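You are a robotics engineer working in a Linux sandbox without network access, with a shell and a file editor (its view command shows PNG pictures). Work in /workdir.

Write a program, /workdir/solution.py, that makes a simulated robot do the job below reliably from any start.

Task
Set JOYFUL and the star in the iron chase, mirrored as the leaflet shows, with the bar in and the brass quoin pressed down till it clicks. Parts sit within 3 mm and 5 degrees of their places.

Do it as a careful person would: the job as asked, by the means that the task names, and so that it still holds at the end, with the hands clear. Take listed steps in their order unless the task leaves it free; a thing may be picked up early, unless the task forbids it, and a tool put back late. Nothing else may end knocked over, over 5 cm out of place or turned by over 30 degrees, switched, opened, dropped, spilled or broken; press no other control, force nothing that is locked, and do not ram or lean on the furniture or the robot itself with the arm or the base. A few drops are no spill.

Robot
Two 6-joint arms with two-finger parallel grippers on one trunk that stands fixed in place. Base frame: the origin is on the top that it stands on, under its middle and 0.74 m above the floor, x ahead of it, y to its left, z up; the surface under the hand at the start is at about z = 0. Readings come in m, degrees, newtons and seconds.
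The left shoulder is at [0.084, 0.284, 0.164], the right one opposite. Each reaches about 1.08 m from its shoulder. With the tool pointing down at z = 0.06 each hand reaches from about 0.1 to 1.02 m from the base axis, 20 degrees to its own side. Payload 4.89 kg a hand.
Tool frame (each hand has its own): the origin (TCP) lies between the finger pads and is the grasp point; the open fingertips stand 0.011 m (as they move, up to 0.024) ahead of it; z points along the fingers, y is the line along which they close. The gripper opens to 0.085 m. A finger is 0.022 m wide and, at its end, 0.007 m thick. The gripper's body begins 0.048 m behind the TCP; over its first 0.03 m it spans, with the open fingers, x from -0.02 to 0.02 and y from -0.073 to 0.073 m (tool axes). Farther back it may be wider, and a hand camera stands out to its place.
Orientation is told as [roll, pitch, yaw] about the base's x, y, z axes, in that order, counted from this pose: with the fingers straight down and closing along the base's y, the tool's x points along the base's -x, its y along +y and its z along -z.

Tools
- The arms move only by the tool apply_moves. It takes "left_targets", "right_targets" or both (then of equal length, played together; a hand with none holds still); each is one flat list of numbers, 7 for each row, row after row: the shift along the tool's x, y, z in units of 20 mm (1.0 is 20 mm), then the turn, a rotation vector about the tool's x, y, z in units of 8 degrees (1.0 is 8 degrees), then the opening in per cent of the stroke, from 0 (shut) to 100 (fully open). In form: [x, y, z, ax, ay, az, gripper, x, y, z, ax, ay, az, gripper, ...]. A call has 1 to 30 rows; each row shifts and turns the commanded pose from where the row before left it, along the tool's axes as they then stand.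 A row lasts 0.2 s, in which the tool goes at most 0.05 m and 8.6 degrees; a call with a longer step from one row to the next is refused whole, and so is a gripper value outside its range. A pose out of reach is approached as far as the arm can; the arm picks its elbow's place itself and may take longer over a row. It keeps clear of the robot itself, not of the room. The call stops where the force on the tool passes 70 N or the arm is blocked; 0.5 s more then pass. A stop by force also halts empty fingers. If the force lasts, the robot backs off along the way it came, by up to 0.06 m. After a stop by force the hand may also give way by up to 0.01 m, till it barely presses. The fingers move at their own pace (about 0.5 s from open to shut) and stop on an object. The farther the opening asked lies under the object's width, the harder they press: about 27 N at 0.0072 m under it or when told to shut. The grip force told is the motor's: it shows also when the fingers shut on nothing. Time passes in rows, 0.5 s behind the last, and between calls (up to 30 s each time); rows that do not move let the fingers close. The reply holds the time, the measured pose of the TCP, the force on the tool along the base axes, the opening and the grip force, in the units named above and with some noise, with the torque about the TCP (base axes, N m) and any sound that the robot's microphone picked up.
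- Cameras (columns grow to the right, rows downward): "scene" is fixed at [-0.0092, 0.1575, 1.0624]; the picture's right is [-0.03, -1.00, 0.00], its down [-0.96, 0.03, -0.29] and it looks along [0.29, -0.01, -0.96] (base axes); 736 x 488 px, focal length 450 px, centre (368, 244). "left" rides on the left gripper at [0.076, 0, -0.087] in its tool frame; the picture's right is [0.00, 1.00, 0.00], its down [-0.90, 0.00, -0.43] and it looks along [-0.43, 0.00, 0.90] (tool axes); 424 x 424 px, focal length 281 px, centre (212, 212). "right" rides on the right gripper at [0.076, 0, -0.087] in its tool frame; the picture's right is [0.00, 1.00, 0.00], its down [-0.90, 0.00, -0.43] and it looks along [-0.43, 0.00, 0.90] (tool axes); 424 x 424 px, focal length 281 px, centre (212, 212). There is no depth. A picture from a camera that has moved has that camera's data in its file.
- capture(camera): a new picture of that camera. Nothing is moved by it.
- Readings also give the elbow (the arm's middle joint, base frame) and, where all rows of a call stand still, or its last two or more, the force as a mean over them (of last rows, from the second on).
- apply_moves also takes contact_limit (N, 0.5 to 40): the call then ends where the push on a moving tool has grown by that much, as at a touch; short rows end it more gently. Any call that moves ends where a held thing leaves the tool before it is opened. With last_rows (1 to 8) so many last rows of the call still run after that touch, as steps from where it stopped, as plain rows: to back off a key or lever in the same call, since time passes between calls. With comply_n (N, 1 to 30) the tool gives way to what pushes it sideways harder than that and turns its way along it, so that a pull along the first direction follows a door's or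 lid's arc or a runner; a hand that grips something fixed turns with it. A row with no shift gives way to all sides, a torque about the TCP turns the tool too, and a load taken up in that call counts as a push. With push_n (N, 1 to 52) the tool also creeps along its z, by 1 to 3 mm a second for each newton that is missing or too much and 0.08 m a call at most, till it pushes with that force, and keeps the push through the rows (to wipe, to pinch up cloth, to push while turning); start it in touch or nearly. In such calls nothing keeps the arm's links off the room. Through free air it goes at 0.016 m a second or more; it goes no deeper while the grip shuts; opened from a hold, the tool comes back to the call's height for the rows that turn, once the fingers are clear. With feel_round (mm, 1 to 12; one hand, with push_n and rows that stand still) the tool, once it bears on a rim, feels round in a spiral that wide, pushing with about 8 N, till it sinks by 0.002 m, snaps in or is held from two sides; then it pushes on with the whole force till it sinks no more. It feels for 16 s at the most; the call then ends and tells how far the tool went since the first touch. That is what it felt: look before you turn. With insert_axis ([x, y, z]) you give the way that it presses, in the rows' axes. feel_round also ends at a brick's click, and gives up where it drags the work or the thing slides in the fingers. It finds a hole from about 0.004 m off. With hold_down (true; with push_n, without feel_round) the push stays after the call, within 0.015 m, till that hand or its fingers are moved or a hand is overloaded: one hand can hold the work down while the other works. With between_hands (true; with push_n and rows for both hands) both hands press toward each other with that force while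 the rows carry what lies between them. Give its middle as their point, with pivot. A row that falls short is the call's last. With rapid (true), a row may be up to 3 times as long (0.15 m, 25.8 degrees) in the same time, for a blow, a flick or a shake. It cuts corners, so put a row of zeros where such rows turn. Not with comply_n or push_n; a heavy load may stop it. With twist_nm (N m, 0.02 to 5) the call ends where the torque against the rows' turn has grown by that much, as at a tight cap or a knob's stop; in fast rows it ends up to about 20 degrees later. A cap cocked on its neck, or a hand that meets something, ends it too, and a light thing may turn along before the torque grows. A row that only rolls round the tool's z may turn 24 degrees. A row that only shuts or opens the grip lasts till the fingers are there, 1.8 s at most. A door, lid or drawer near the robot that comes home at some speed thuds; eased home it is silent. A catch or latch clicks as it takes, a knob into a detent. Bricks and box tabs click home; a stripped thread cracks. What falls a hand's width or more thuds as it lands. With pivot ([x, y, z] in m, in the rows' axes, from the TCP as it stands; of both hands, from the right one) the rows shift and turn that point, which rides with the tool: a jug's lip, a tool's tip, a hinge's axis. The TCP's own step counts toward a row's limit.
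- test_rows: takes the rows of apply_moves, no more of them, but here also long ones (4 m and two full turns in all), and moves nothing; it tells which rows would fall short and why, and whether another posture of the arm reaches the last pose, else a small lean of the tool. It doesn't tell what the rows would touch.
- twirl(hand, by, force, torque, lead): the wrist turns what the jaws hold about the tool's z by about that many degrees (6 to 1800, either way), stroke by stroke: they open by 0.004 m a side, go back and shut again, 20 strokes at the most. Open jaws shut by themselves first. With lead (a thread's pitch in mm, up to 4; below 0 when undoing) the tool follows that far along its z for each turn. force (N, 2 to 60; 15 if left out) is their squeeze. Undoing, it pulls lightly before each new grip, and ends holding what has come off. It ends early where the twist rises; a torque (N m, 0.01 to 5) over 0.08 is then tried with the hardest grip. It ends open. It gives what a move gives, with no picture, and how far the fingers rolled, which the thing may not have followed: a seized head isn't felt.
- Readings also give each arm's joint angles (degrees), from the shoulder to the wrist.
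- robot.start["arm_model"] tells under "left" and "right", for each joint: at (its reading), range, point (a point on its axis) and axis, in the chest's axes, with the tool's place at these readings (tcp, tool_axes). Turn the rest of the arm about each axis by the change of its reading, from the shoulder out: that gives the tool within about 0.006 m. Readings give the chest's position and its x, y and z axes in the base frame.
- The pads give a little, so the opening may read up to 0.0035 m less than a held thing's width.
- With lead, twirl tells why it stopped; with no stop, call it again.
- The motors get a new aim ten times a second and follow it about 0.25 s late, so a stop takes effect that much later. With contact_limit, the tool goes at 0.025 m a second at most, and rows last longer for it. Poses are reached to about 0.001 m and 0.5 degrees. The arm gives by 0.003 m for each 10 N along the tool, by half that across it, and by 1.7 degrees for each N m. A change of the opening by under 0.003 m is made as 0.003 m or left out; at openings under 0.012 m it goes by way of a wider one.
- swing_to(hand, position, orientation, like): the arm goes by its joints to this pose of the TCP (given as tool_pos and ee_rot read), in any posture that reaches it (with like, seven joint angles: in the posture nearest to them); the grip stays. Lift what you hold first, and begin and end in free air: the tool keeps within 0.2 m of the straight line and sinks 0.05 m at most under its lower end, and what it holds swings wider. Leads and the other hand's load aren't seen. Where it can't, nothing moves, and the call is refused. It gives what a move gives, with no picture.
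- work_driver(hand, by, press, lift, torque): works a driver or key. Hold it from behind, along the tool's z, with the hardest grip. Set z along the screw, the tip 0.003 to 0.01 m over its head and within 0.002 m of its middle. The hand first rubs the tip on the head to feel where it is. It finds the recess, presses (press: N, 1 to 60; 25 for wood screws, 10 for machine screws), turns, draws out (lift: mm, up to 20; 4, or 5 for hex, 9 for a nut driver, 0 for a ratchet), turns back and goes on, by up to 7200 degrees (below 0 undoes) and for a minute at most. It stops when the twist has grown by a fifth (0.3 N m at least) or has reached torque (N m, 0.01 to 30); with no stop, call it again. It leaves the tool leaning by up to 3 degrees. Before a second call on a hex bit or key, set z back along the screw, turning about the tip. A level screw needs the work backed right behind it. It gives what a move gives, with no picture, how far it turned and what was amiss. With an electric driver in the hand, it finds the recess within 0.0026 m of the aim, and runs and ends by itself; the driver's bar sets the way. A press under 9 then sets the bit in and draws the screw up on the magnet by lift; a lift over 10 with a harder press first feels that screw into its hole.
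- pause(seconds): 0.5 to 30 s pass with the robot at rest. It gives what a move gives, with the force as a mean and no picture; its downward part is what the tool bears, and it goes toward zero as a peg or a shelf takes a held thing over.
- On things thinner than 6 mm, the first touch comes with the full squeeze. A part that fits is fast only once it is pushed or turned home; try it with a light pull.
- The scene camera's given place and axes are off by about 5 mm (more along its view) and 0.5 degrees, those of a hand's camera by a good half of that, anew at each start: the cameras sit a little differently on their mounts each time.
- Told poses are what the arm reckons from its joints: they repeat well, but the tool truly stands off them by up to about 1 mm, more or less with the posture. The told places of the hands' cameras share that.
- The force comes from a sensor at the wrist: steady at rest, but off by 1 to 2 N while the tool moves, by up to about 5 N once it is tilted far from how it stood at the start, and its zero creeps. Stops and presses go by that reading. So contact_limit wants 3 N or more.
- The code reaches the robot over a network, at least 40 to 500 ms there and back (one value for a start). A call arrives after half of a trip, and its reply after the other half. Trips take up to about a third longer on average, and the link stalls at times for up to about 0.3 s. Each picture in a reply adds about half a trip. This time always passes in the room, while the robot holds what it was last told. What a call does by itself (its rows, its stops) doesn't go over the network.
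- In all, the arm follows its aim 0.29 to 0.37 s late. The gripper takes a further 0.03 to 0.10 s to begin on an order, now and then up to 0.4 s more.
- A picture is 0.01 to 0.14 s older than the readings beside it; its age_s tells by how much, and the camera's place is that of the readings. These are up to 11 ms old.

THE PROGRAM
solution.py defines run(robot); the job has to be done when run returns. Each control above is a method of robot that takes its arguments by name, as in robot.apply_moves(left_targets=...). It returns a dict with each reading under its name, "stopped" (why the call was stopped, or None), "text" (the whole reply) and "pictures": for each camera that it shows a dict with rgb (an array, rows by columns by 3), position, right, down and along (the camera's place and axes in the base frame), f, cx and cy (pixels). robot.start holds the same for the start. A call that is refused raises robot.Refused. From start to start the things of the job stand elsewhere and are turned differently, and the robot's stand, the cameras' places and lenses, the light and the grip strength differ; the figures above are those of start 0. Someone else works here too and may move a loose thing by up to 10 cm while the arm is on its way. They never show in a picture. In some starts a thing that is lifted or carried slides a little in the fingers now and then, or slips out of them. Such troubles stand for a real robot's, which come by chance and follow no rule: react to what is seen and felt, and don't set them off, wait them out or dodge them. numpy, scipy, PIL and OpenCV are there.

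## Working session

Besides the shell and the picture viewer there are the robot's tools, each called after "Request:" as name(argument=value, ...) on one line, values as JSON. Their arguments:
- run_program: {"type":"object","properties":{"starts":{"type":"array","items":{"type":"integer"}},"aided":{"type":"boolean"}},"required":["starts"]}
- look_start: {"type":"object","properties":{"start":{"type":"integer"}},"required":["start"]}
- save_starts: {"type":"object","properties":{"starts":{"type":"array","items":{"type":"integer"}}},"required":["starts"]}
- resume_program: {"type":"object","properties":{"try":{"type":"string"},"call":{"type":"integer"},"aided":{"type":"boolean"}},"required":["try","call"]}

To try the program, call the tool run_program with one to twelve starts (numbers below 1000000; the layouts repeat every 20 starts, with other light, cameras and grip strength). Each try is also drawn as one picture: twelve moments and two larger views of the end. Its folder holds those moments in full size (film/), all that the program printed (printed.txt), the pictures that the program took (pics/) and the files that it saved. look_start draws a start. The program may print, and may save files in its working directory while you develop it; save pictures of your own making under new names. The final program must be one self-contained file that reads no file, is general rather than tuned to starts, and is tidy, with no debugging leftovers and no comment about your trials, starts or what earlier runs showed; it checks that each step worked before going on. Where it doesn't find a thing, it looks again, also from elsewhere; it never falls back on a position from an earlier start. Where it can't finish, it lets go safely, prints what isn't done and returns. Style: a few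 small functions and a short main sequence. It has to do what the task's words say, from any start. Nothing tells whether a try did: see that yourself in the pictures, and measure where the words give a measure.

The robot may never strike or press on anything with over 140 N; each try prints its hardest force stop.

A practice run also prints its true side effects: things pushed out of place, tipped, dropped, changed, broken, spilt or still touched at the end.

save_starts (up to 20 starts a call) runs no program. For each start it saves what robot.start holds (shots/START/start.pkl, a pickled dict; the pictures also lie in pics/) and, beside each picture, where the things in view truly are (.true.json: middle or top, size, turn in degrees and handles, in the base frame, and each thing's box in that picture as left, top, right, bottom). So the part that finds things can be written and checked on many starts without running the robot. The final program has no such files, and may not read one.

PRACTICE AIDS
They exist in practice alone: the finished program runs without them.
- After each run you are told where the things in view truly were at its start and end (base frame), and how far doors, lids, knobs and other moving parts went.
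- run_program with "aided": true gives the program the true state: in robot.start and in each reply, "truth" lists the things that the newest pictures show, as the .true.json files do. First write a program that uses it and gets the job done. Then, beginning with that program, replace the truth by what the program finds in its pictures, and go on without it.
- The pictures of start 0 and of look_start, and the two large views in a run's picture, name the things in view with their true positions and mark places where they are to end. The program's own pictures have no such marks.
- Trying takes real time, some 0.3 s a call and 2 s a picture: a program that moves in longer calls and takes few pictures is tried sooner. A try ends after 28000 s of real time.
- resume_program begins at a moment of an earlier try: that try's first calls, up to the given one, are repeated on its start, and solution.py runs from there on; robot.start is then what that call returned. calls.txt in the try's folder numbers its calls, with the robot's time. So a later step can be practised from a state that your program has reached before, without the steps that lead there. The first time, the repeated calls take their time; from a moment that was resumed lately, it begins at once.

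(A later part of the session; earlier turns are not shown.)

```bash
cd /workdir/dev; cat p1_geometry.py p2_shapes.py p3_track.py
```

```text
"""Sets JOYFUL and the star in the chase, lays the bar in and presses the quoin home.

The hands' cameras are first measured against the chase. Things are then found by colour and
outline and fitted by their edges. Each part is gripped where there is room, rolled face up if need
be, lowered into its place by sight and touch, and checked there. After a setback the hand is
emptied, the board is looked over again and the work goes on from what is seen.

Lengths are in mm and angles in degrees. A pose is a 4 x 4 matrix in the base frame. The frames of
the parts are chosen so that a part in its place is turned like the chase: x points to the far
wall, y to the left, z up.
"""
from collections import namedtuple
from functools import lru_cache
from itertools import cycle, product

import cv2
import numpy as np
from scipy.spatial.transform import Rotation

X, Y, Z = BASE_AXES = np.eye(3)


class Trouble(Exception):
    """A step did not work out and has to be tried anew."""


# ---------------------------------------------------------------- geometry

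def pose(at=(0, 0, 0), turn=(0, 0, 0)):
    """Pose, or stack of poses, from a position and a rotation vector."""
    at, turn = np.broadcast_arrays(np.asarray(at, float), np.asarray(turn, float))
    result = np.zeros(at.shape[:-1] + (4, 4))
    matrices = Rotation.from_rotvec(np.radians(turn).reshape(-1, 3)).as_matrix()
    result[..., :3, :3] = matrices.reshape(at.shape + (3,))
    result[..., :3, 3], result[..., 3, 3] = at, 1
    return result


def turn_of(frame):
    return Rotation.from_matrix(frame[..., :3, :3]).as_rotvec(degrees=True)


def between(first, second):
    """The second pose as seen from the first."""
    return np.linalg.inv(first) @ second


def differ(first, second, mm, degrees):
    change = between(first, second)
    return np.linalg.norm(change[:3, 3]) > mm or np.linalg.norm(turn_of(change)) > degrees


def rotate(frame, vectors):
    return np.asarray(vectors, float) @ np.swapaxes(frame[..., :3, :3], -1, -2)


def place(frame, points):
    return rotate(frame, points) + (frame[..., None, :3, 3] if frame.ndim > 2 else frame[:3, 3])


def shifted(frame, by):
    return pose(by) @ frame


def nudged(frame, step, axes=BASE_AXES):
    """The frame shifted and turned about its own origin by six numbers along the given axes."""
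    step = np.asarray(step, float)
    result = pose(turn=step[..., 3:] @ axes.T) @ frame
    result[..., :3, 3] = frame[..., :3, 3] + step[..., :3] @ axes.T
    return result


def unit(vectors):
    return vectors / (np.linalg.norm(vectors, axis=-1, keepdims=True) + 1e-9)


def angle(first, second):
    return np.degrees(np.arccos(np.clip(np.sum(unit(first) * unit(second), -1), -1, 1)))


def turn_onto(first, second):
    """The shortest turn that takes one direction to another."""
    return unit(np.cross(first, second)) * angle(first, second)


def heading(frame):
    return np.degrees(np.arctan2(frame[1, 0], frame[0, 0]))


def corners(box):
    return np.array(list(product(*np.transpose(box))), float)


def box_distance(points, box):
    """Signed distance of points from an upright box, given by two opposite corners."""
    outside = np.abs(points - np.mean(box, 0)) - np.ptp(box, axis=0) / 2
    return np.linalg.norm(np.maximum(outside, 0), axis=-1) + np.minimum(outside.max(-1), 0)


def box_blocks(eye, points, box):
    """Which of the lines of sight from the eye to the points pass through the box."""
    steps = (np.array(box)[:, None] - eye) / (points - eye + 1e-9)
    enter, leave = steps.min(0).max(1), steps.max(0).min(1)
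    return (leave - enter > 0.002) & (enter < 0.996) & (leave > 0)


def box_skin(box, step):
    """Points that cover the faces of a box, edges included."""
    axes = [np.linspace(a, b, int(np.ceil(abs(b - a) / step)) + 1) for a, b in np.transpose(box)]
    points = np.array(list(product(*axes)))
    return points[box_distance(points, box) > -1e-6]


# ---------------------------------------------------------------- the things of the job

def arc(x, y, rx, ry, start, end):
    turns = np.radians(np.linspace(start, end, 3 + int(abs(end - start) * rx / 200)))
    return list(zip(x + rx * np.cos(turns), y + ry * np.sin(turns)))


def rectangle(x, y):
    return [(-x, -y), (x, -y), (x, y), (-x, y)]


# Width and mirrored outline of each block in the order of setting, from right to left.
TYPE = {
    'J': (18, [[(14.5, 2), (14.5, 7)] + arc(-7.7, 0, 7, 7, 90, 270) + [(-4.8, -7), (-4.8, -2)]
               + arc(-7.7, 0, 2, 2, 270, 90)]),
    'O': (30, [arc(0, 0, 14.65, 13.05, 0, 346), arc(0, 0, 9.6, 8, 341, 0)]),
    'Y': (25.5, [[(-0.9, 2.5), (-14.5, 2.5), (-14.5, -2.5), (-0.9, -2.5)]
                 + arc(12, -8.2, 2.6, 2.6, -125, 55) + [(4.5, 0)]
                 + arc(12, 8.2, 2.6, 2.6, -55, 125)]),
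    'F': (23, [[(-14.5, -9.5), (14.5, -9.5), (14.5, 9.5), (9.5, 9.5), (9.5, -4.5), (2.5, -4.5),
                (2.5, 6.7), (-2.5, 6.7), (-2.5, -4.5), (-14.5, -4.5)]]),
    'U': (28, [[(14.5, 7), (14.5, 12)] + arc(-2.5, 0, 12, 12, 90, 270)
               + [(14.5, -12), (14.5, -7)] + arc(-2.5, 0, 7, 7, 270, 90)]),
    'L': (20.5, [[(-14.5, -8.2), (14.5, -8.2), (14.5, -3.2), (-9.5, -3.2), (-9.5, 8.2),
                  (-14.5, 8.2)]]),
    'star': (34, [[arc(-1.3, 0, r, r, 36 * i, 0)[0] for i, r in enumerate([15.8, 6.6] * 5)]]),
}
BLOCK_LENGTH, BODY, RELIEF = 36, 21.5, 1.5
BAR, QUOIN, BOARD = (14, 180, 18), (22, 50, 21), (240, 520, 8.5)
LEAFLET_WIDTH, LEAFLET_LEAN = 425, 26
# The chase, from the middle of its floor: inner half sizes, wall, floor plate and lugs.
INNER_X, INNER_Y, WALL, WALL_TOP, PLATE = 36.65, 91, 9.6, 12, 5
LUG_X, LUG_IN, LUG_OUT, LUG_TOP = -22.6, 25.6, 35.5, 10
UPRIGHT, ON_A_SIDE, FACE_DOWN = [0 * X], [90 * X, -90 * X, 90 * Y, -90 * Y], [180 * X]


def edge(start, end, first, second, brighter=(0, 0, 0)):
    """Samples along an edge: point, direction, both faces' normals, way to the lighter side."""
    start, end = np.array(start, float), np.array(end, float)
    length = np.linalg.norm(end - start)
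    count = int(np.clip(length / 3, 1, 18 + length / 12))
    return [[start + (end - start) * (i + 0.5) / count, unit(end - start), first, second, brighter]
            for i in range(count)]


def sides(outline, z):
    """Start, end and outward normal of each side of an outline with the solid on its left."""
    ring = np.c_[outline, np.full(len(outline), z)]
    ahead = np.roll(ring, -1, 0)
    return list(zip(ring, ahead, np.cross(unit(ahead - ring), Z)))


class Thing:
    """A rigid thing: boxes that hide and obstruct, edges that can be seen, and its pose."""

    def __init__(self, name, boxes, edges=(), at=None):
        self.name, self.boxes, self.edges, self.pose = name, boxes, np.array(edges, float), at


def distance_to(things, points):
    """How far each point is from the nearest of the things."""
    nearest = np.full(len(points), np.inf)
    for thing in things:
        local = place(np.linalg.inv(thing.pose), points)
        for box in thing.boxes:
            nearest = np.minimum(nearest, box_distance(local, box))
    return nearest


class Part(Thing):
    """A box with its frame in the middle, of one colour but for the darker marks on its top.

    Its sides end at a bevel around its foot. The short ends of a long part count threefold.
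    """

    def __init__(self, name, size, colour, bevel, marks=(), relief=0):
        self.size, self.colour, self.half = np.array(size, float), colour, np.array(size) / 2
        x, y, z = self.half
        edges, down = [], (bevel - 2 * z) * Z
        for a, b, side in sides(rectangle(x, y), z):
            weight = 3 if np.linalg.norm(b - a) < max(size) / 10 else 1
            edges += weight * edge(a, b, side, Z) + edge(a, a + down, side, unit(a - b))
            edges += weight * edge(a + down, b + down, side, unit(side - Z))
        for a, b, side in sides(rectangle(x - bevel, y - bevel), -z):
            edges += edge(a, b, unit(side - Z), -Z)
        for outline in marks if relief else ():
            for a, b, side in sides(outline, z):
                edges += edge(a, b, side, Z, side)
                edges += edge(a + relief * Z, b + relief * Z, -side, Z, side)
        super().__init__(name, [[-self.half, self.half + relief * Z]], edges)
        self.top = np.array(list(product(np.linspace(1 - x, x - 1, int(x)),
                                         np.linspace(1 - y, y - 1, int(y * (1 if relief else 2))),
                                         [z + relief / 2])))
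        depth = sum(np.clip([cv2.pointPolygonTest(np.float32(outline), tuple(point[:2]), True)
                             for point in self.top], -1, 1) / 2 * (-1) ** (i * (relief > 0))
                    for i, outline in enumerate(marks))
        self.marks = unit(depth - np.mean(depth)) if len(marks) else None
        self.skin, self.seat = box_skin(self.boxes[0], 4), None


def make_parts():
    blocks = [Part(name, (BLOCK_LENGTH, width, BODY), 'wood', 1, glyph, RELIEF)
              for name, (width, glyph) in TYPE.items()]
    grooves = [np.add(rectangle(7.8, 0.6), (0, 6 * i)) for i in range(-3, 4)]
    return blocks + [Part('bar', BAR, 'brown', 1), Part('quoin', QUOIN, 'brass', 2, grooves)]


def alike(part):
    """Turns after which a part looks as before."""
    if part.name == 'bar':
        return pose(turn=[0 * X, 180 * X, 180 * Y, 180 * Z])
    return pose(turn=[0 * Z, 180 * Z][:1 + (part.name in ('O', 'quoin'))])


def stances(part):
    """The ways in which a part may rest, by the number of rolls that bring it face up.

    The bar is too long to be gripped by its ends, so its way from a side leads over an end.
    """
    return ([0 * X], [90 * X], [90 * Y]) if part.name == 'bar' else (UPRIGHT, ON_A_SIDE, FACE_DOWN)


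def rolls_needed(part, frame):
    ups = (frame @ alike(part))[:, 2, :3]
    return int(np.argmax([(pose(turn=turns)[:, 2, :3] @ ups.T).max() for turns in stances(part)]))


def place_in_chase(part):
    """Where a part belongs, in the frame of the chase."""
    widths = [width for width, _ in TYPE.values()]
    if part.name in TYPE:
        i = list(TYPE).index(part.name)
        y = sum(widths[:i]) + widths[i] / 2 - INNER_Y + 0.1 * (i + 1) + 0.5 * (part.name == 'star')
        return pose((INNER_X - BLOCK_LENGTH / 2 - 0.3, y, part.half[2]))
    bar_side = INNER_X - BLOCK_LENGTH - BAR[0]
    x = bar_side + BAR[0] / 2 if part.name == 'bar' else (bar_side - INNER_X) / 2
    return pose((x, 0, part.half[2]))


def release_in_chase(part):
    """Where a part is let go. The bar leans back, so that a finger has room beside the row."""
    if part.name != 'bar':
        return place_in_chase(part)
    return pose((LUG_X + 5.3, 0, 0), -18 * Y) @ pose(part.half * (1, 0, 1))


def in_place(part, seat):
    """Whether a part at this pose in the chase counts as set. Gaps are closed up later."""
    offsets = between(place_in_chase(part), seat @ alike(part))
    miss, slack = offsets[0, :3, 3], 7 * X * (part.name != 'quoin')
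    return ((miss < 3.5).all() and (miss + slack > -3.5).all()
            and np.linalg.norm(turn_of(offsets), axis=1).min() < 4.5)


def overhang(part, seat):
    """For the bar along its slot with one end on the wall, the shift that drops it in. Else 0."""
    x, y, z = (seat - place_in_chase(part))[:3, 3]
    along_slot = abs(seat[0, 1]) < 0.06 and abs(seat[2, 2]) > 0.95 and -11 < x < 3
    rests_on_wall = part.name == 'bar' and along_slot and 3.5 <= z < 14
    return -np.sign(seat[2, 1] * seat[1, 1]) * (abs(y) + 3) * rests_on_wall


def make_chase():
    x, y, wide, long = INNER_X, INNER_Y, INNER_X + WALL, INNER_Y + WALL
    boxes = [[(-wide, -long, -PLATE), (wide, long, -0.4)]]
    inner = [(-x, y), (x, y), (x, -y), (-x, -y)]
    for s, first, last in ((-1, -LUG_OUT, -LUG_IN), (1, LUG_IN, LUG_OUT)):
        boxes += [[(s * x, -long, 0), (s * wide, long, WALL_TOP)],
                  [(-wide, s * y, 0), (wide, s * long, WALL_TOP)],
                  [(-x, first, 0), (LUG_X, last, LUG_TOP)]]
        inner += [(-x, first), (LUG_X, first), (LUG_X, last), (-x, last)]
    edges = []
    for a, b, side in sides(inner, 0):
        top = (LUG_TOP if LUG_X in (a[0], b[0]) else WALL_TOP) * Z
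        edges += edge(a - 0.4 * Z, b - 0.4 * Z, Z, Z, side)
        edges += edge(a + top, b + top, -side, Z, side)
    for a, b, side in sides(rectangle(wide - 0.6, long - 0.6), WALL_TOP):
        edges += edge(a, b, side, Z)
    return Thing('chase', boxes, edges)


def tip_ahead(gap):
    """How far the fingertips stand ahead of the tool's origin at this opening."""
    return np.interp(gap, [0, 14, 36, 50, 60, 70, 78, 85],
                     [23.9, 24.4, 22.9, 21, 19, 16.4, 13.8, 11.2])


def make_hand(gap, at=None):
    """The gripper in the tool's frame, with the edges of its open fingers."""
    tip, y = tip_ahead(gap), gap / 2
    boxes, edges = [], []
    for s in (-1, 1):
        boxes += [[(-11, s * y, tip - 38), (11, s * (y + 7), tip)],
                  [(-8, s * y, tip - 38), (8, s * (y + 13.5), tip - 6)],
                  [(-15, s * (y + 1), tip - 52), (15, s * (y + 24), tip - 29)],
                  [(-20, s * y / 2, -90), (20, s * (66 + gap / 9), tip - 48)]]
        pad, back = s * (y + 0.43), s * (y + 6.77)
        edges += 3 * edge((11, pad + s, tip - 4), (11, back - s, tip - 4), -Z, -Z, Z)
        edges += edge((-8, pad, tip), (8, pad, tip), -Z, -Z, -s * Y)
        edges += edge((-11.5, pad, tip - 25), (-11.5, pad, tip - 5), -Z, -Z, -s * Y)
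        edges += 2 * edge((11, back, tip - 13), (11, back, tip - 5), -Z, -Z, s * Y)
    return Thing('hand', boxes + [[(-21, -40, -90), (21, 40, -55)]], edges, at)


# What stands behind the fingers, in the tool's frame: body, camera and plug.
WRIST_BOXES = [[(-38, -38, -190), (38, 38, -90)], [(38, -24, -120), (102, 24, -80)],
               [(-54, -22, -122), (-25, 22, -82)]]

# The table with the robot's post, the bracket and the foot of the post, and the feet of the arms.
STAND_BOXES = [[(-2000, -2000, -99), (2000, 2000, 0)], [(-25, -25, 0), (25, 25, 1100)],
               [(-60, -29, 0), (70, 29, 135)], [(-50, -50, 0), (50, 50, 20)],
               [(-15, 345, 0), (135, 495, 100)], [(-15, -495, 0), (135, -345, 100)]]


# ---------------------------------------------------------------- measuring in pictures

MAT_RED, MAT_BLUE = -0.33, -0.16
# How far, in pixels, an edge is looked for in each round of a fit from a rough guess.
WIDE_SEARCH = (6, 4, 3, 2, 1.5)
# How far along the bar its ends are looked for.
SLIDES = np.arange(-60, 61.)


def camera_pose(picture):
    axes = np.array([picture['right'], picture['down'], picture['along']]).T
    return pose(np.array(picture['position']) * 1000,
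                Rotation.from_matrix(axes).as_rotvec(degrees=True))


def sample(image, pixels):
    flat = np.clip(pixels.reshape(-1, pixels.shape[-2], 2), -9, 9999).astype(np.float32)
    values = cv2.remap(image, flat, None, cv2.INTER_LINEAR, borderMode=cv2.BORDER_REPLICATE)
    return values.reshape(pixels.shape[:-1] + image.shape[2:])


class View:
    """A picture with the place of its camera, and the hand that it was taken from.

    Red and blue are told as logarithms of their ratio to green, freed of the camera's colour cast.
    """

    def __init__(self, picture, camera, hand=None):
        self.rgb = np.asarray(picture['rgb'], np.float32)
        self.light = (self.rgb / 255) ** 2.2
        self.tone = np.log(cv2.GaussianBlur(self.rgb, (0, 0), 0.6) + 8)
        self.red, self.blue = (self.tone[..., i] - self.tone[..., 1] for i in (0, 2))
        mat = (self.red < -0.13) & (self.blue < -0.02) & (self.tone[..., 1] > 3.9)
        if mat.mean() > 0.02:
            self.red -= np.median(self.red[mat]) - MAT_RED
            self.blue -= np.median(self.blue[mat]) - MAT_BLUE
        self.focal, self.centre = picture['f'], np.array([picture['cx'], picture['cy']]) - 0.5
        self.pose, self.hand = camera, hand

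    @property
    def eye(self):
        return self.pose[:3, 3]

    def project(self, points):
        local = (points - self.eye) @ self.pose[:3, :3]
        return local[..., :2] / np.maximum(local[..., 2:], 1) * self.focal + self.centre

    def onto(self, pixels, height):
        """Where the lines of sight through these pixels meet the level at this height."""
        flat = (np.asarray(pixels, float) - self.centre) / self.focal
        rays = rotate(self.pose, np.concatenate([flat, np.ones_like(flat[..., :1])], -1))
        drop = np.minimum(rays[..., 2:], -0.05)
        return self.eye + rays * (np.asarray(height)[..., None] - self.eye[2]) / drop

    def frames(self, pixels, margin=4):
        return ((pixels > margin) & (pixels < np.array(self.rgb.shape[1::-1]) - margin)).all(-1)

    def shows(self, points, things):
        """Which points lie in the picture and behind none of the things."""
        seen = self.frames(self.project(points))
        for thing in things:
            inverse = np.linalg.inv(thing.pose)
            eye, local = place(inverse, self.eye), place(inverse, points)
            for box in thing.boxes:
                seen &= ~box_blocks(eye, local, box)
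        return seen

    def cover(self, things, grow=0):
        """Mask of the pixels that the things' boxes take up."""
        mask = np.zeros(self.red.shape, np.uint8)
        for thing in things:
            for box in thing.boxes:
                points = place(thing.pose, box_skin(box, np.ptp(box, axis=0).max() / 3))
                points = points[(points - self.eye) @ self.pose[:3, 2] > 15]
                if len(points):
                    hull = cv2.convexHull(np.int32(self.project(points) + 0.5))
                    cv2.fillConvexPoly(mask, hull, 1)
        return cv2.dilate(mask, np.ones((2 * grow + 1,) * 2)) > 0

    def edges_of(self, thing, frame):
        """Points, pixels and normals of a thing's edges, and which of them stand out clearly."""
        points = place(frame, thing.edges[:, 0])
        along, first, second = (rotate(frame, thing.edges[:, i]) for i in (1, 2, 3))
        sight = unit(self.eye - points)
        facing = np.array([np.sum(sight * first, -1), np.sum(sight * second, -1)])
        clear = np.where(thing.edges[:, 4].any(1), (facing[0] > 0) & (facing[1] > 0.3),
                         (facing.max(0) > 0.12) & (np.abs(facing - 0.05) > 0.07).all(0))
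        pixels = self.project(points)
        normals = unit(self.project(points + along * 0.1) - pixels)[..., ::-1] * (1, -1)
        return points, pixels, normals, clear


def match_edges(view, thing, radius, hiding):
    """Looks across each visible edge sample for the picture's edge.

    Gives the points, their normals in the picture, how far off the edge was found, and a weight.
    """
    points, pixels, normals, clear = view.edges_of(thing, thing.pose)
    others = [other for other in hiding if other is not thing]
    if thing.name != 'hand':
        clear &= view.shows(points, [thing] if len(thing.boxes) > 1 else [])
        for side in (-1, 1):
            clear &= view.shows(points + side * rotate(view.pose, normals @ np.eye(2, 3)), others)
    if not clear.any():
        return points[clear], normals[clear], np.zeros(0), np.zeros(0)
    points, pixels, normals = points[clear], pixels[clear], normals[clear]
    brighter = view.project(points + rotate(thing.pose, thing.edges[clear, 4])) - pixels
    sign = np.sign(np.sum(brighter * normals, 1))
    steps = np.arange(-radius - 2.5, radius + 2.6, 0.5)
    across = pixels[:, None] + steps[:, None] * normals[:, None]
    tangents = normals[:, None, ::-1] * (1, -1)
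    profile = np.mean([sample(view.light, across + t * tangents) for t in np.arange(-1.5, 2)], 0)
    slope = cv2.filter2D(profile, -1, np.array([[-0.1, -0.4, -0.5, 0, 0.5, 0.4, 0.1]]))
    strength = np.linalg.norm(slope, axis=2) * (slope[..., 1] * sign[:, None] >= 0)
    middle = strength[:, 4:-4]
    peaks = middle * ((middle >= strength[:, 3:-5]) & (middle > strength[:, 5:-3]))
    best = (peaks * np.exp(-0.5 * (steps[4:-4] / radius) ** 2)).argmax(1) + 4
    rows = np.arange(len(best))
    before, peak, after = (strength[rows, best + i] for i in (-1, 0, 1))
    offsets = steps[best] + 0.25 * (before - after) / np.minimum(before - 2 * peak + after, -1e-9)
    contrast = peaks[rows, best - 4] / (np.linalg.norm(profile[rows, best], axis=1) + 0.03)
    return points, normals, offsets, np.clip((contrast - 0.08) / 0.4, 0, 1)


def steps_along(view, points, things):
    """How sharply the picture changes at each point of a line, and its pixels between two points.

    The change is below 0 where the picture is smooth, and 0 where the line is hidden.
    """
    seen = np.convolve(view.shows(points, things), np.ones(5), 'same') == 5
    pixels = view.project(points)
    way = np.gradient(pixels, axis=0)
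    scale = np.linalg.norm(way, axis=1)
    reach = unit(way) * np.maximum(1.2, 0.7 * scale)[:, None]
    change = sample(view.tone, pixels + reach) - sample(view.tone, pixels - reach)
    return seen * (0.7 - 1 / (1 + np.linalg.norm(change, axis=1) / 0.25)), scale


def slid_to_ends(views, part, hiding):
    """The pose of a part. That of the bar is slid along it if its ends show well off their places.

    The long edges fit wherever the bar lies along its length. An end shows as a step in the
    picture, with none between it and the middle.
    """
    if part.name != 'bar':
        return part.pose
    along, signs = np.arange(-155, 156.), -0.006 * np.abs(SLIDES)
    others = [other for other in hiding if other is not part]
    for view in views:
        eye = place(np.linalg.inv(part.pose), view.eye) * (1, 0, 1)
        points = place(part.pose, eye / np.abs(eye / part.half).max() + along[:, None] * Y)
        steps, scale = steps_along(view, points, [view.hand] + others)
        for side in (-1, 1):
            beyond = side * (along - SLIDES[:, None]) - part.half[1]
            inner = (beyond * scale < -4) & (side * along > 20)
            signs += (beyond == 0) @ steps
            signs -= inner @ (np.maximum(steps, 0) * np.minimum(scale, 2) / 3)
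    slide = SLIDES[signs.argmax()]
    return part.pose @ pose(slide * (abs(slide) > 2) * Y)


def leverage(view, points, normals, frame, axes):
    """How far edges move in the picture for each mm and degree that the frame is nudged."""
    local = (points - view.eye) @ view.pose[:3, :3]
    depth = local[:, 2:]
    pull = np.c_[normals, -np.sum(normals * local[:, :2], 1) / depth[:, 0]] * view.focal / depth
    pull = rotate(view.pose, pull)
    return np.c_[pull @ axes, np.radians(np.cross(points - frame[:3, 3], pull) @ axes)]


def robust_step(levers, offsets, weights, so_far, spread, radius):
    """The nudge that best explains the offsets, given how far off the start is likely to be."""
    stiffness, step = (0.6 / np.asarray(spread, float)) ** 2, np.zeros(len(spread))
    for scale in (1, 0.7, 0.5, 0.35, 0.25, 0.25):
        trust = weights / (1 + ((offsets - levers @ step) / (scale * radius)) ** 2) ** 1.5
        step = np.linalg.solve(levers.T @ (levers * trust[:, None]) + np.diag(stiffness),
                               levers.T @ (trust * offsets) - stiffness * so_far)
    return step


def track(thing, views, spread, hiding=(), axes=BASE_AXES, radii=(4, 3, 2, 1.5, 1.5), riders=()):
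    """Refines a thing's pose by its edges and by those of the things that ride along with it.

    Gives the share of the edges that fit, and their number.
    """
    start, moved = thing.pose, np.zeros(6)
    for radius in radii:
        rows = []
        for view, each in product(views, [thing, *riders]):
            in_front = [view.hand, *hiding]
            points, normals, offsets, weights = match_edges(view, each, radius, in_front)
            rows.append(np.c_[leverage(view, points, normals, thing.pose, axes), offsets, weights])
        rows = np.concatenate(rows)
        moved += robust_step(rows[:, :6], rows[:, 6], rows[:, 7], moved, spread, radius)
        before, thing.pose = thing.pose, nudged(start, moved, axes)
        for rider in riders:
            rider.pose = thing.pose @ between(before, rider.pose)
    fits = np.minimum(3 * rows[:, 7], 1) * np.exp(-(rows[:, 6] / 0.9) ** 2)
    return fits.sum() / max(len(fits), 1), len(fits)


def fit_mount(views, chase, told):
    """Where a hand's camera truly sits, from views of the chase and of the open fingers."""
    start, moved = chase.pose, np.zeros(12)
    for radius in (24, 18, 12, 9, 6, 5, 5, 4, 3, 2, 1.5, 1.5):
        rows = []
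        for view in views:
            for thing, weight in ((chase, 0.06), (view.hand, radius < 6)):
                points, normals, offsets, weights = match_edges(view, thing, radius, [view.hand])
                of_chase = leverage(view, points, normals, chase.pose, BASE_AXES) * (thing is chase)
                of_camera = -leverage(view, points, normals, view.pose, view.pose[:3, :3])
                rows.append(np.c_[of_chase, of_camera, offsets, weights * weight, weights])
        rows = np.concatenate(rows)
        moved += robust_step(rows[:, :12], rows[:, 12], rows[:, 13], moved,
                             (6, 6, 1, 0.05, 0.05, 2, 3, 3, 5, 0.3, 0.3, 0.3), radius)
        chase.pose, mount = nudged(start, moved[:6]), told @ pose(moved[6:9], moved[9:])
        for view in views:
            view.pose = view.hand.pose @ mount
    fits = np.abs(rows[rows[:, 14] > 0.5, 12]) < 1.2
    return mount, fits.sum() / max(len(fits), 80 * len(views))


def squared(hold):
    """A part's pose in the tool's frame once the pads have centred it and turned it flat."""
    face = hold[:3, np.abs(hold[1, :3]).argmax()]
    face = face * np.sign(face[1])
    return nudged(hold, np.r_[-hold[1, 3] * Y, turn_onto(face, Y)])


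def fit_in_hand(view, part, hiding):
    """Refines the pose of a held part, which may have slid between the pads. Gives the fit.

    The bar fits fairly well after any slide, most of all with its ends out of sight. So for it all
    guesses are tried, and those that show few edges rank lower.
    """
    start, axes, is_bar = part.pose, view.hand.pose[:3, :3], part.name == 'bar'
    fit, count = track(part, [view], (1, 0.05, 0.1, 0.02, 0.1, 0.05), hiding, axes)
    fits = [(fit * (count > 15) + 0.06, count, part.pose)]
    guesses, spread = product((0, -4, 4), (0, 4), (0, -12, 12)), (2, 0.05, 1, 0.02, 3, 0.05)
    if is_bar:
        guesses, spread = product([0], [0], range(-12, 13, 4)), (2, 0.1, 0.7, 0.02, 3, 0.15)
    for x, z, turn in sorted(guesses, key=np.count_nonzero):
        part.pose = nudged(start, (x, 0, z, 0, turn, 0), axes)
        part.pose = slid_to_ends([view], part, hiding)
        fit, count = track(part, [view], spread, hiding, axes, WIDE_SEARCH)
        slid = np.linalg.norm(between(start, part.pose)[:3, 3] / part.size)
        fits.append((fit * (count > 15) - 0.4 * slid, count, part.pose))
        if not is_bar and max(fit for fit, _, _ in fits) > 0.65:
            break
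    note('   fits', np.array([f for f, _, _ in fits]), 'free', between(view.hand.pose, fits[1][2])[:3, 3] - between(view.hand.pose, start)[:3, 3])
    fit, _, part.pose = max(fits, key=lambda item: item[0] * min(1, item[1] / 54) ** is_bar)
    return fit
```

```bash
cd /workdir/dev; cat p4_find.py
```

```text
# ---------------------------------------------------------------- finding things

COLOURS = {
    'mat': lambda red, blue: (red < -0.13) & (blue < -0.05) & (blue > red - 0.1),
    'ink': lambda red, blue: (red + blue > 0.3) & (red > 0.3),
    'paper': lambda red, blue: (abs(red) < 0.12) & (blue > -0.14),
    'wood': lambda red, blue: (red > -0.03) & (red + blue < 0.1) & (blue < -0.08) & (blue > -1),
    'brown': lambda red, blue: (red > 0.15) & (abs(red + blue - 0.17) < 0.3),
    'brass': lambda red, blue: (red > -0.25) & (red < 0.03 - 0.45 * blue) & (blue < -0.1),
}
# How far off a first guess may be, in mm and degrees, for a tilted, a flat and a seated part.
TILTED, FLAT = (8, 8, 4, 6, 6, 8), (8, 8, 0.05, 0.05, 0.05, 8)
SEATED = (0.2, 0.2, 0.01, 0.01, 0.01, 0.2)
QUARTER_TURNS = pose(turn=Rotation.create_group('O').as_rotvec(degrees=True))


def coloured(view, name):
    return COLOURS[name](view.red, view.blue)


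def blobs(mask, least):
    """The pixels of each patch of the mask, largest first."""
    _, labels = cv2.connectedComponents(mask.astype(np.uint8))
    sizes = np.bincount(labels.ravel())
    return [np.argwhere(labels == i)[:, ::-1]
            for i in np.argsort(-sizes) if i and sizes[i] >= least]


def mat_points(view):
    """Points of the largest green patch in a view, and of those that fit on one mat with it."""
    mask = cv2.morphologyEx(coloured(view, 'mat').astype(np.uint8), cv2.MORPH_OPEN, np.ones((3, 3)))
    points = np.zeros((0, 3))
    for pixels in blobs(mask, 150):
        patch = view.onto(pixels, BOARD[2])
        if 50 < patch[:, 0].mean() < 700 and abs(patch[:, 1].mean()) < 600:
            joined = np.r_[points, patch]
            size = np.sort(cv2.minAreaRect(np.float32(joined[:, :2]))[1])
            if not len(points) or (size < np.multiply(BOARD[:2], 1.06)).all():
                points = joined
    return points


def mat_middle(view):
    """The middle of what shows of the mat, or None."""
    points = mat_points(view)
    return np.percentile(points, [2, 98], axis=0).mean(0) if len(points) else None


def rectangles(view, size, height, middle, allowed, count=4):
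    """Poses of the likeliest level rectangles of this size and height, by their four edges."""
    scale, found = (view.eye[2] - height) / view.focal * 1.2, []
    cells = int(min(800 / scale, 480))
    half = np.round(np.array(size) / 2 / scale).astype(int)
    square = np.float32([(0, 0), (cells, 0), (cells, cells), (0, cells)])
    layers = np.dstack([view.tone, allowed.astype(np.float32)])
    sum_of_colours = np.array([[1., 1, 1, 0]])
    for yaw in np.arange(0, 180, min(7.5, 200 * scale / max(size))):
        plan = pose((*middle[:2], height), yaw * Z) @ pose(-cells * scale / 2 * (X + Y))
        world = place(plan, square @ np.eye(2, 3) * scale)
        local = (world - view.eye) @ view.pose[:3, :3]
        pixels = local[:, :2] / local[:, 2:] * view.focal + view.centre
        flat = cv2.warpPerspective(layers, cv2.getPerspectiveTransform(np.float32(pixels), square),
                                   (cells, cells))
        slopes = [np.sqrt(cv2.transform(cv2.Sobel(flat, -1, 1 - i, i) ** 2, sum_of_colours))
                  for i in (0, 1)]
        score = flat[..., 3].copy()
        for i in (0, 1):
            firm = np.maximum(slopes[i] - 1.5 * slopes[1 - i], 0)
            firm = cv2.dilate(firm / (firm + 0.6), np.ones((3, 3)))
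            firm = cv2.blur(firm, (1, 2 * half[1] - 1) if i == 0 else (2 * half[0] - 1, 1))
            score *= np.roll(firm, half[i], 1 - i) * np.roll(firm, -half[i], 1 - i)
        for _ in range(count):
            _, best, _, cell = cv2.minMaxLoc(score)
            found.append((best, plan @ pose((cell[0] * scale, cell[1] * scale, 0))))
            cv2.circle(score, cell, int(half.min()) + 3, 0, -1)
    kept = []
    for _, frame in sorted(found, key=lambda item: -item[0]):
        if all(np.linalg.norm(frame[:3, 3] - other[:3, 3]) > 8 for other in kept):
            kept.append(frame)
    return kept[:count]


def mark_match(view, part, frames):
    """How well the marks on a part's top agree with the picture, for each of these poses."""
    if part.colour == 'wood':
        signal = view.red + view.blue
    else:
        green = view.rgb[..., 1]
        signal = (cv2.medianBlur(np.uint8(green), 9) - green) / (green + 8)
    values = sample(signal, view.project(place(frames, part.top)))
    return unit(values - values.mean(-1, keepdims=True)) @ part.marks


def facing(view, frames):
    """How squarely the tops of things at these poses face the camera."""
    return np.sum(unit(view.eye - frames[..., :3, 3]) * frames[..., :3, 2], -1)


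def likeness(views, part):
    """From 0 to 1, how well the colour and the marks in the pictures suit a part at its pose.

    The marks are judged from near by where that is possible.
    """
    core = box_skin([-part.half * 0.7, part.half * 0.7], 6)
    points = place(part.pose, np.r_[core, part.top[::3]])
    colour, ink, near_marks, far_marks = 0, 0, [], []
    for view in views:
        pixels = view.project(points[view.shows(points, [view.hand])])
        if len(pixels) > len(points) / 3:
            red, blue = sample(view.red, pixels), sample(view.blue, pixels)
            inked = COLOURS['ink'](red, blue) & (part.colour == 'wood')
            glare = (sample(view.rgb, pixels)[:, 1] > 225) & (part.colour == 'brass')
            colour = max(colour, 1.25 * np.mean(COLOURS[part.colour](red, blue) | inked | glare))
            ink = max(ink, inked.mean())
            if part.marks is not None and facing(view, part.pose) > 0.25:
                match = mark_match(view, part, part.pose) / (0.85 if part.colour == 'wood' else 0.5)
                if np.linalg.norm(view.eye - part.pose[:3, 3]) < 260:
                    near_marks.append(match)
                else:
                    far_marks.append(max(match, 0.9 * (part.colour == 'brass')))
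    marks = near_marks or far_marks
    unseen = 1 if part.marks is None else 0.8 * max(0, 1 - 3 * ink)
    return min(colour, 1) * (np.clip(max(marks), 0.3, 1) if marks else unseen)


def is_flat(frame):
    return np.abs(frame[2, :3]).max() > 0.9995


def laid(view, part, bed, turns, point, pixel):
    """Poses of a part, turned as given and lying on a bed, with this point of it at a pixel."""
    frames = bed @ turns
    offsets = rotate(frames, [point])[:, 0]
    heights = bed[2, 3] - place(turns, corners(part.boxes[0]))[..., 2].min(-1) + offsets[:, 2]
    frames[:, :3, 3] = view.onto(np.tile(pixel, (len(turns), 1)), heights) - offsets
    return frames


class Scene:
    """What is known of the things on the table. A pose of None means that the thing is lost."""

    def __init__(self):
        self.parts, self.chase = make_parts(), make_chase()
        x, y, z = np.divide(BOARD, 2)
        self.board = Thing('board', [[(-x, -y, -2 * z), (x, y, 0)]])
        self.leaflet = Thing('leaflet', [[(-2, -215, -20), (150, 215, 300)]])
        self.table = Thing('table', STAND_BOXES, at=np.eye(4))
        self.bare_mat, self.doubtful = None, []

    def solids(self, but=None):
        things = [self.table, self.board, self.leaflet, self.chase, *self.parts]
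        return [thing for thing in things if thing.pose is not None and thing is not but]

    def hiding(self):
        return [thing for thing in (self.chase, *self.parts) if thing.pose is not None]

    def loose(self):
        """The parts that are still to be set, in their order."""
        return [part for part in self.parts if part.seat is None]

    def seated(self):
        return [part for part in self.parts if part.seat is not None]

    def forget_loose(self):
        for part in self.loose():
            part.pose = None

    def lying(self):
        """The loose parts whose poses are known."""
        return [part for part in self.loose() if part.pose is not None]

    def covered(self, part):
        """Whether a loose part lies on or over this one."""
        return distance_to(self.lying(), place(part.pose, part.top) + 10 * Z).min() < 10

    def on_chase(self, part):
        """Whether a part reaches over the inside of the chase."""
        points = place(between(self.chase.pose, part.pose), part.skin)
        return (np.abs(points[:, :2]) < (INNER_X, INNER_Y)).all(1).any()

    def is_stale(self):
        """Whether the part due next is lost, or a set part that was covered can be checked now."""
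        return (any(part.pose is None for part in self.loose()[:1])
                or not all(map(self.covered, self.doubtful)))

    def level(self, points):
        """Height of the top of whatever is known to lie under these points."""
        height = np.zeros(np.shape(points)[:-1])
        for thing in [self.board] + self.hiding():
            inverse = np.linalg.inv(thing.pose)
            feet = place(inverse, points * (1, 1, 0))
            for box in thing.boxes:
                ends = [(corner - feet) / (inverse[:3, 2] + 1e-9) for corner in box]
                enter, leave = np.minimum(*ends).max(-1), np.maximum(*ends).min(-1)
                height = np.maximum(height, leave * (leave > enter))
        return height

    def clearance(self, points, but=None):
        """How far each point is from the nearest known thing."""
        return distance_to(self.solids(but), points)

    def open_ground(self, view):
        """Mask of the pixels in which a lost part may show."""
        pixels = np.dstack(np.indices(view.red.shape)[::-1])
        spots = place(np.linalg.inv(self.board.pose), view.onto(pixels, 15))
        near = (np.abs(spots[..., 0]) < 260) & (np.abs(spots[..., 1]) < 420)
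        known = [part for part in self.parts if part.pose is not None and part not in self.doubtful]
        taken = view.cover([view.hand], 1) | view.cover(known) | self.on_leaflet(view, pixels)
        return near & ~taken

    def on_leaflet(self, view, pixels):
        if self.leaflet.pose is None:
            return np.zeros(pixels.shape[:2], bool)
        spots = place(np.linalg.inv(self.leaflet.pose), view.onto(pixels, 25))
        return (spots[..., 0] > -10) & (np.abs(spots[..., 1]) < 215 + spots[..., 0])

    def find_board(self, view):
        """Fits a rectangle to the green mat. Tells whether all of the board is in the view."""
        points = mat_points(view)
        if not len(points):
            return False
        centre, size, yaw = cv2.minAreaRect(np.float32(points[:, :2]))
        yaw = (yaw + 90 * (size[0] > size[1]) + 90) % 180 - 90
        whole = np.allclose(sorted(size), BOARD[:2], rtol=0.06)
        if whole:
            self.board.pose, self.bare_mat = pose((*centre, BOARD[2]), yaw * Z), points
        return whole

    def find_leaflet(self, view):
        """Fits a line to where the table gives way to the paper, beyond the board."""
        x, y = np.meshgrid(np.arange(100, 330.), np.arange(-420, 421, 4.))
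        points = place(self.board.pose, np.dstack([x, y, np.full_like(x, -BOARD[2])]))
        paper = coloured(view, 'paper') & ~view.cover([view.hand], 2) & (view.tone[..., 1] > 4.2)
        pixels = view.project(points)
        paper = (sample(paper.astype(np.float32), pixels) > 0.5) & view.frames(pixels)
        paper = cv2.morphologyEx(paper.astype(np.uint8), cv2.MORPH_OPEN, np.ones((2, 3))) > 0
        foot = points[np.arange(len(x)), paper.argmax(1)][paper.any(1)]
        lines = [(foot[:, 0] + foot[:, 1] * np.tan(np.radians(yaw)), yaw)
                 for yaw in np.arange(-25, 25, 0.5)]
        votes = [(abs(xs - x0) < 3, x0, yaw) for xs, yaw in lines for x0 in xs[::3]]
        if not votes:
            return False
        on_line, x0, yaw = max(votes, key=lambda vote: vote[0].sum())
        line = pose((x0, 0, 0), yaw * Z)
        along = place(np.linalg.inv(line), foot[on_line])[:, 1]
        self.leaflet.pose = line @ pose((0, (along.min() + along.max()) / 2, 0), LEAFLET_LEAN * Y)
        may_reach = LEAFLET_WIDTH - np.ptp(along) / 2
        self.leaflet.boxes[0] = [(-2, -may_reach, -20), (150, may_reach, 300)]
        return np.ptp(along) > 200

    def find_chase(self, view):
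        """Tries the rectangles on the board that have the size of the chase, either way round."""
        pixels = np.dstack(np.indices(view.red.shape)[::-1])
        spots = place(np.linalg.inv(self.board.pose), view.onto(pixels, 20))
        allowed = (np.abs(spots[..., :2]) < np.add(BOARD[:2], 100) / 2).all(-1)
        top, tried = BOARD[2] + PLATE + WALL_TOP, []
        for size in ((2 * INNER_X, 2 * INNER_Y), (2 * (INNER_X + WALL), 2 * (INNER_Y + WALL))):
            for frame, half_turn in product(
                    rectangles(view, size, top, self.board.pose[:3, 3], allowed, 2), (0, 180)):
                self.chase.pose = frame @ pose(-WALL_TOP * Z, half_turn * Z)
                fit, count = track(self.chase, [view], (6, 6, 4, 0.01, 0.01, 3), radii=WIDE_SEARCH)
                tried.append((fit * (count > 60), self.chase.pose))
        fit, frame = max(tried, key=lambda item: item[0])
        self.chase.pose = self.on_board(frame, view) if fit > 0.45 else None
        return fit > 0.45

    def on_board(self, frame, view):
        """The pose of the chase, slid along the line of sight to where it stands on the board."""
        return pose(view.onto(view.project(frame[:3, 3]), BOARD[2] + PLATE), heading(frame) * Z)

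    def beds(self, middle, size):
        """Tilts and heights at which something of this size may lie around a level pose."""
        grid = box_skin([np.r_[-size / 2, 0], np.r_[size / 2, 0]], 4)
        levels = self.level(place(middle, grid))
        flat = [pose(levels.max() * Z), pose(levels.min() * Z)]
        if np.ptp(levels) < 1:
            return flat[:1]
        slope = rotate(middle, np.linalg.lstsq(grid, levels - levels.mean(), rcond=None)[0])
        steepness = np.clip(np.degrees(np.arctan(np.linalg.norm(slope))), 3, 35)
        return flat + [pose((levels.min() + levels.max()) / 2 * Z, unit(np.cross(slope, Z)) * tilt)
                       for tilt in (steepness, 22)]

    def borne(self, part, frame):
        """Whether a part at a level pose has something under it on all sides of its middle."""
        points, heights = place(frame, part.skin), part.skin @ frame[2, :3].round()
        on_foot = heights < heights.min() + 2
        borne = part.skin[on_foot & (self.level(points) > points[:, 2] - 3)]
        return len(borne) > 0 and ((borne.min(0) < 4) & (borne.max(0) > -4)).sum() > 1

    def settle(self, views, part, frame):
        """Fits a lying part from this guess on. Gives how sure that is, the part and its pose."""
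        part.pose, spread, hiding = frame, FLAT if is_flat(frame) else TILTED, self.hiding()
        views = views[:1] + [view for view in views[1:]
                             if view.shows(frame[None, :3, 3], [view.hand])[0]]
        track(part, views[:1], spread, hiding, radii=(5, 3, 2))
        part.pose = slid_to_ends(views, part, hiding)
        fit, count = track(part, views, spread, hiding, radii=(3, 2, 1.5))
        score = fit * likeness(views, part) * min(1, count / 25)
        frame, part.pose = part.pose, None
        odds = 0.93 if spread is TILTED else 1 if self.borne(part, frame) else 0.65
        fits = [(score * odds * (1 if frame[2, 2] > -0.7 else 0.85), part, frame)]
        if spread is TILTED and fits[0][0] > 0.3:
            fits.append(self.settle(views, part, self.flattened(part, frame)))
        return max(fits, key=lambda fit: fit[0])

    def flattened(self, part, frame):
        """A tilted pose of a part, laid flat on what is under its middle."""
        axis = np.abs(frame[2, :3]).argmax()
        up = frame[:3, axis] * np.sign(frame[2, axis])
        drop = frame[2, 3] - self.level(frame[None, :3, 3])[0] - part.half[axis]
        return nudged(frame, np.r_[-drop * Z, turn_onto(up, Z)])

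    def by_glyph(self, views, blocks):
        """Fits for the patches of red in the first view."""
        view, yaws = views[0], pose(turn=np.arange(0, 360, 10)[:, None] * Z)
        least = 50 * (view.focal / view.eye[2]) ** 2
        for pixels in blobs(coloured(view, 'ink') & self.open_ground(view), least)[:12]:
            guesses, pixel = [], pixels.mean(0)
            beds = self.beds(pose(view.onto(pixel, 30)), np.array([40, 40]))
            for block, bed, stance in product(blocks, beds, pose(turn=UPRIGHT + ON_A_SIDE)):
                middle = np.average(block.top, 0, block.marks - block.marks.min())
                frames = laid(view, block, bed, yaws @ stance, middle, pixel)
                scores = mark_match(view, block, frames) * (facing(view, frames) > 0.25)
                peaks = (scores > np.roll(scores, 1)) & (scores >= np.roll(scores, -1))
                guesses += [(scores[i] + 0.05 * stance[2, 2], block, frames[i])
                            for i in np.flatnonzero(peaks)]
            guesses.sort(key=lambda guess: -guess[0])
            for score, block, frame in guesses[:3 + 4 * len(beds)]:
                if score > max(0.5, guesses[0][0] - 0.2):
                    yield self.settle(views, block, frame)

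    def by_outline(self, views, part, rolls):
        """Fits for rectangles in the first view that match the part in one of these stances."""
        view, middle = views[0], views[0].onto(views[0].centre, 0)
        allowed = self.open_ground(view) & coloured(view, part.colour)
        allowed = cv2.morphologyEx(allowed.astype(np.uint8), cv2.MORPH_CLOSE, np.ones((5, 5)))
        for stance in pose(turn=rolls):
            size = np.abs(stance[:3, :3]) @ part.size
            for frame in rectangles(view, size[:2], size[2] + 6, middle, allowed):
                turns = pose(turn=np.add((0, 180), heading(frame))[:, None] * Z) @ stance
                for bed in self.beds(frame, size[:2] + 4):
                    for guess in laid(view, part, bed, turns[:1 + (part.colour == 'wood')],
                                      stance[2, :3] * size[2] / 2, view.project(frame[:3, 3])):
                        yield self.settle(views, part, guess)

    def by_place(self, views, bar):
        """Fits for the bar in its slot, where the row beside it outshines its outline."""
        for back, high_end in product((0, 4, 8), (0, 1, -1)):
            guess = nudged(place_in_chase(bar),
                           (-back, 8 * high_end, 6 * abs(high_end), 4 * high_end, 0, 0))
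            fit = self.settle(views, bar, self.chase.pose @ guess)
            seat = between(self.chase.pose, fit[2])
            if in_place(bar, seat) or overhang(bar, seat):
                yield fit

    def accept(self, fits, least):
        """Gives each lost part the pose that fits best, unless something else is there."""
        for score, part, frame in sorted(fits, key=lambda fit: -fit[0]):
            core = place(frame, box_skin([4 - part.half, part.half - 4], 8))
            if score > least and part.pose is None and self.clearance(core).min() > 0:
                part.pose, seat = frame, between(self.chase.pose, frame)
                part.seat = seat if in_place(part, seat) else None
                note('found', part.name, '%.2f' % score, frame[:3, 3].round(), '%.0f/%.0f' % (heading(frame), angle(frame[:3, 2], Z)), part.seat is not None)

    def find_parts(self, views):
        """Looks for lost parts that show their face, and for the one due next in any stance."""
        orders = [views[i:] + views[:i] for i in range(len(views))]
        for part in self.loose()[:1]:
            if part.name == 'bar':
                self.accept(self.by_place(views, part), 0.4)
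        for least, order in product((0.7, 0.5), orders):
            lost = [part for part in self.parts if part.pose is None]
            if any(part.colour == 'wood' for part in lost):
                self.accept(self.by_glyph(order, [p for p in lost if p.colour == 'wood']), least)
            for part in lost:
                if part.colour != 'wood':
                    turns = UPRIGHT + [90 * Y] * (part.name == 'bar')
                    self.accept(self.by_outline(order, part, turns), least)
        for part in self.loose()[:1]:
            if part.pose is None:
                self.accept([fit for order in orders
                             for fit in self.by_outline(order, part, ON_A_SIDE + FACE_DOWN)], 0.35)

    def confirm(self, views, part):
        """Refines the pose of a lying part from near by. Tells whether it is there at all.

        The part may turn out to lie in another way that has much the same outline.
        """
        start = part.pose
        score, _, frame = self.settle(views, part, start)
        fits = [(score + 0.12, part, frame)]
        for turn in QUARTER_TURNS if score < 0.7 else ():
            growth = np.abs(turn[:3, :3]) @ part.half - part.half
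            if np.abs(growth).max() < 2.1:
                other = shifted(start @ turn, np.abs(start[2, :3]) @ growth * Z)
                fits.append(self.settle(views, part, other))
        self.accept(fits, 0.5)
        return part.pose is not None

    def follow_chase(self, views):
        """Refines the pose of the chase, and then the seats of the parts that are set in it."""
        hiding, riders = self.hiding(), self.seated()
        fit, count = track(self.chase, views, (1.5, 1.5, 0.01, 0.01, 0.01, 1), hiding,
                           radii=WIDE_SEARCH, riders=riders)
        note('chase fit %.2f' % fit, count, self.chase.pose[:3, 3], '%.2f' % heading(self.chase.pose))
        found = fit > 0.35 and count > 30
        for part in riders if found else ():
            fit, count = track(part, views, SEATED, hiding, radii=(2, 1.5))
            if fit > 0.5 and count > 25:
                part.seat = between(self.chase.pose, part.pose)
            part.pose = self.chase.pose @ part.seat
        return found

    def match_views(self, views):
        """Takes up the arm's small errors, so that all views agree with the first on the chase."""
        seen = []
        for view in views[::-1]:
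            fit, count = track(self.chase, [view], (1.5, 1.5, 0.01, 0.01, 0.01, 0.5), self.hiding(),
                               radii=(3, 2, 1.5), riders=self.seated())
            if fit > 0.5 and count > 60:
                seen.append((view, self.chase.pose))
        for view, frame in seen:
            error = self.chase.pose @ np.linalg.inv(frame)
            view.pose, view.hand.pose = error @ view.pose, error @ view.hand.pose

    def check_seat(self, views, part, least=0.4):
        """Tells whether a part lies flat in its place in the chase, and notes just where."""
        if part.seat is None:
            turns = between(self.chase.pose @ alike(part), part.pose)
            turn = alike(part)[np.linalg.norm(turn_of(turns), axis=1).argmin()]
            part.pose = self.chase.pose @ place_in_chase(part) @ turn
        hiding = self.hiding()
        part.pose = slid_to_ends(views, part, hiding)
        proud = 1.5 if part.name == 'quoin' else 0.01
        fit, count = track(part, views, (2, 2, proud, 0.01, 0.01, 2), hiding, radii=(4, 3, 2, 1.5))
        seat, score = between(self.chase.pose, part.pose), fit * likeness(views, part)
        free_fit, _ = track(part, views, (2, 2, 2, 4, 4, 2), hiding)
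        note('SEAT', part.name, 'fit %.2f score %.2f' % (fit, score), count, (seat - place_in_chase(part))[:3, 3], 'free %.2f' % free_fit, (between(self.chase.pose, part.pose) - place_in_chase(part))[:3, 3], '%.1f' % angle(part.pose[:3, 2], Z))
        good = score > least and count > 15 and fit > free_fit - 0.25 and in_place(part, seat)
        part.seat = seat if good else part.seat
        part.pose = None if part.seat is None else self.chase.pose @ part.seat
        return good

    def review(self, views, older):
        """Finds board and chase again, checks the parts that are set and looks for the others."""
        self.find_board(views[0])
        before = self.chase.pose
        if not self.follow_chase(views) and not self.find_chase(views[0]):
            self.chase.pose = before
        for part in self.parts:
            part.pose = None if part.seat is None else self.chase.pose @ part.seat
        self.match_views(views)
        self.doubtful = [part for part in self.seated() if not self.check_seat(views, part, 0.7)]
        self.find_parts(views + older)
        covered = list(filter(self.covered, self.doubtful))
        gone = [part for part in self.doubtful
                if part not in covered and not self.check_seat(views, part)]
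        self.doubtful = covered
        for part in gone:
            part.seat = part.pose = None
        if gone:
            self.find_parts(views + older)
```

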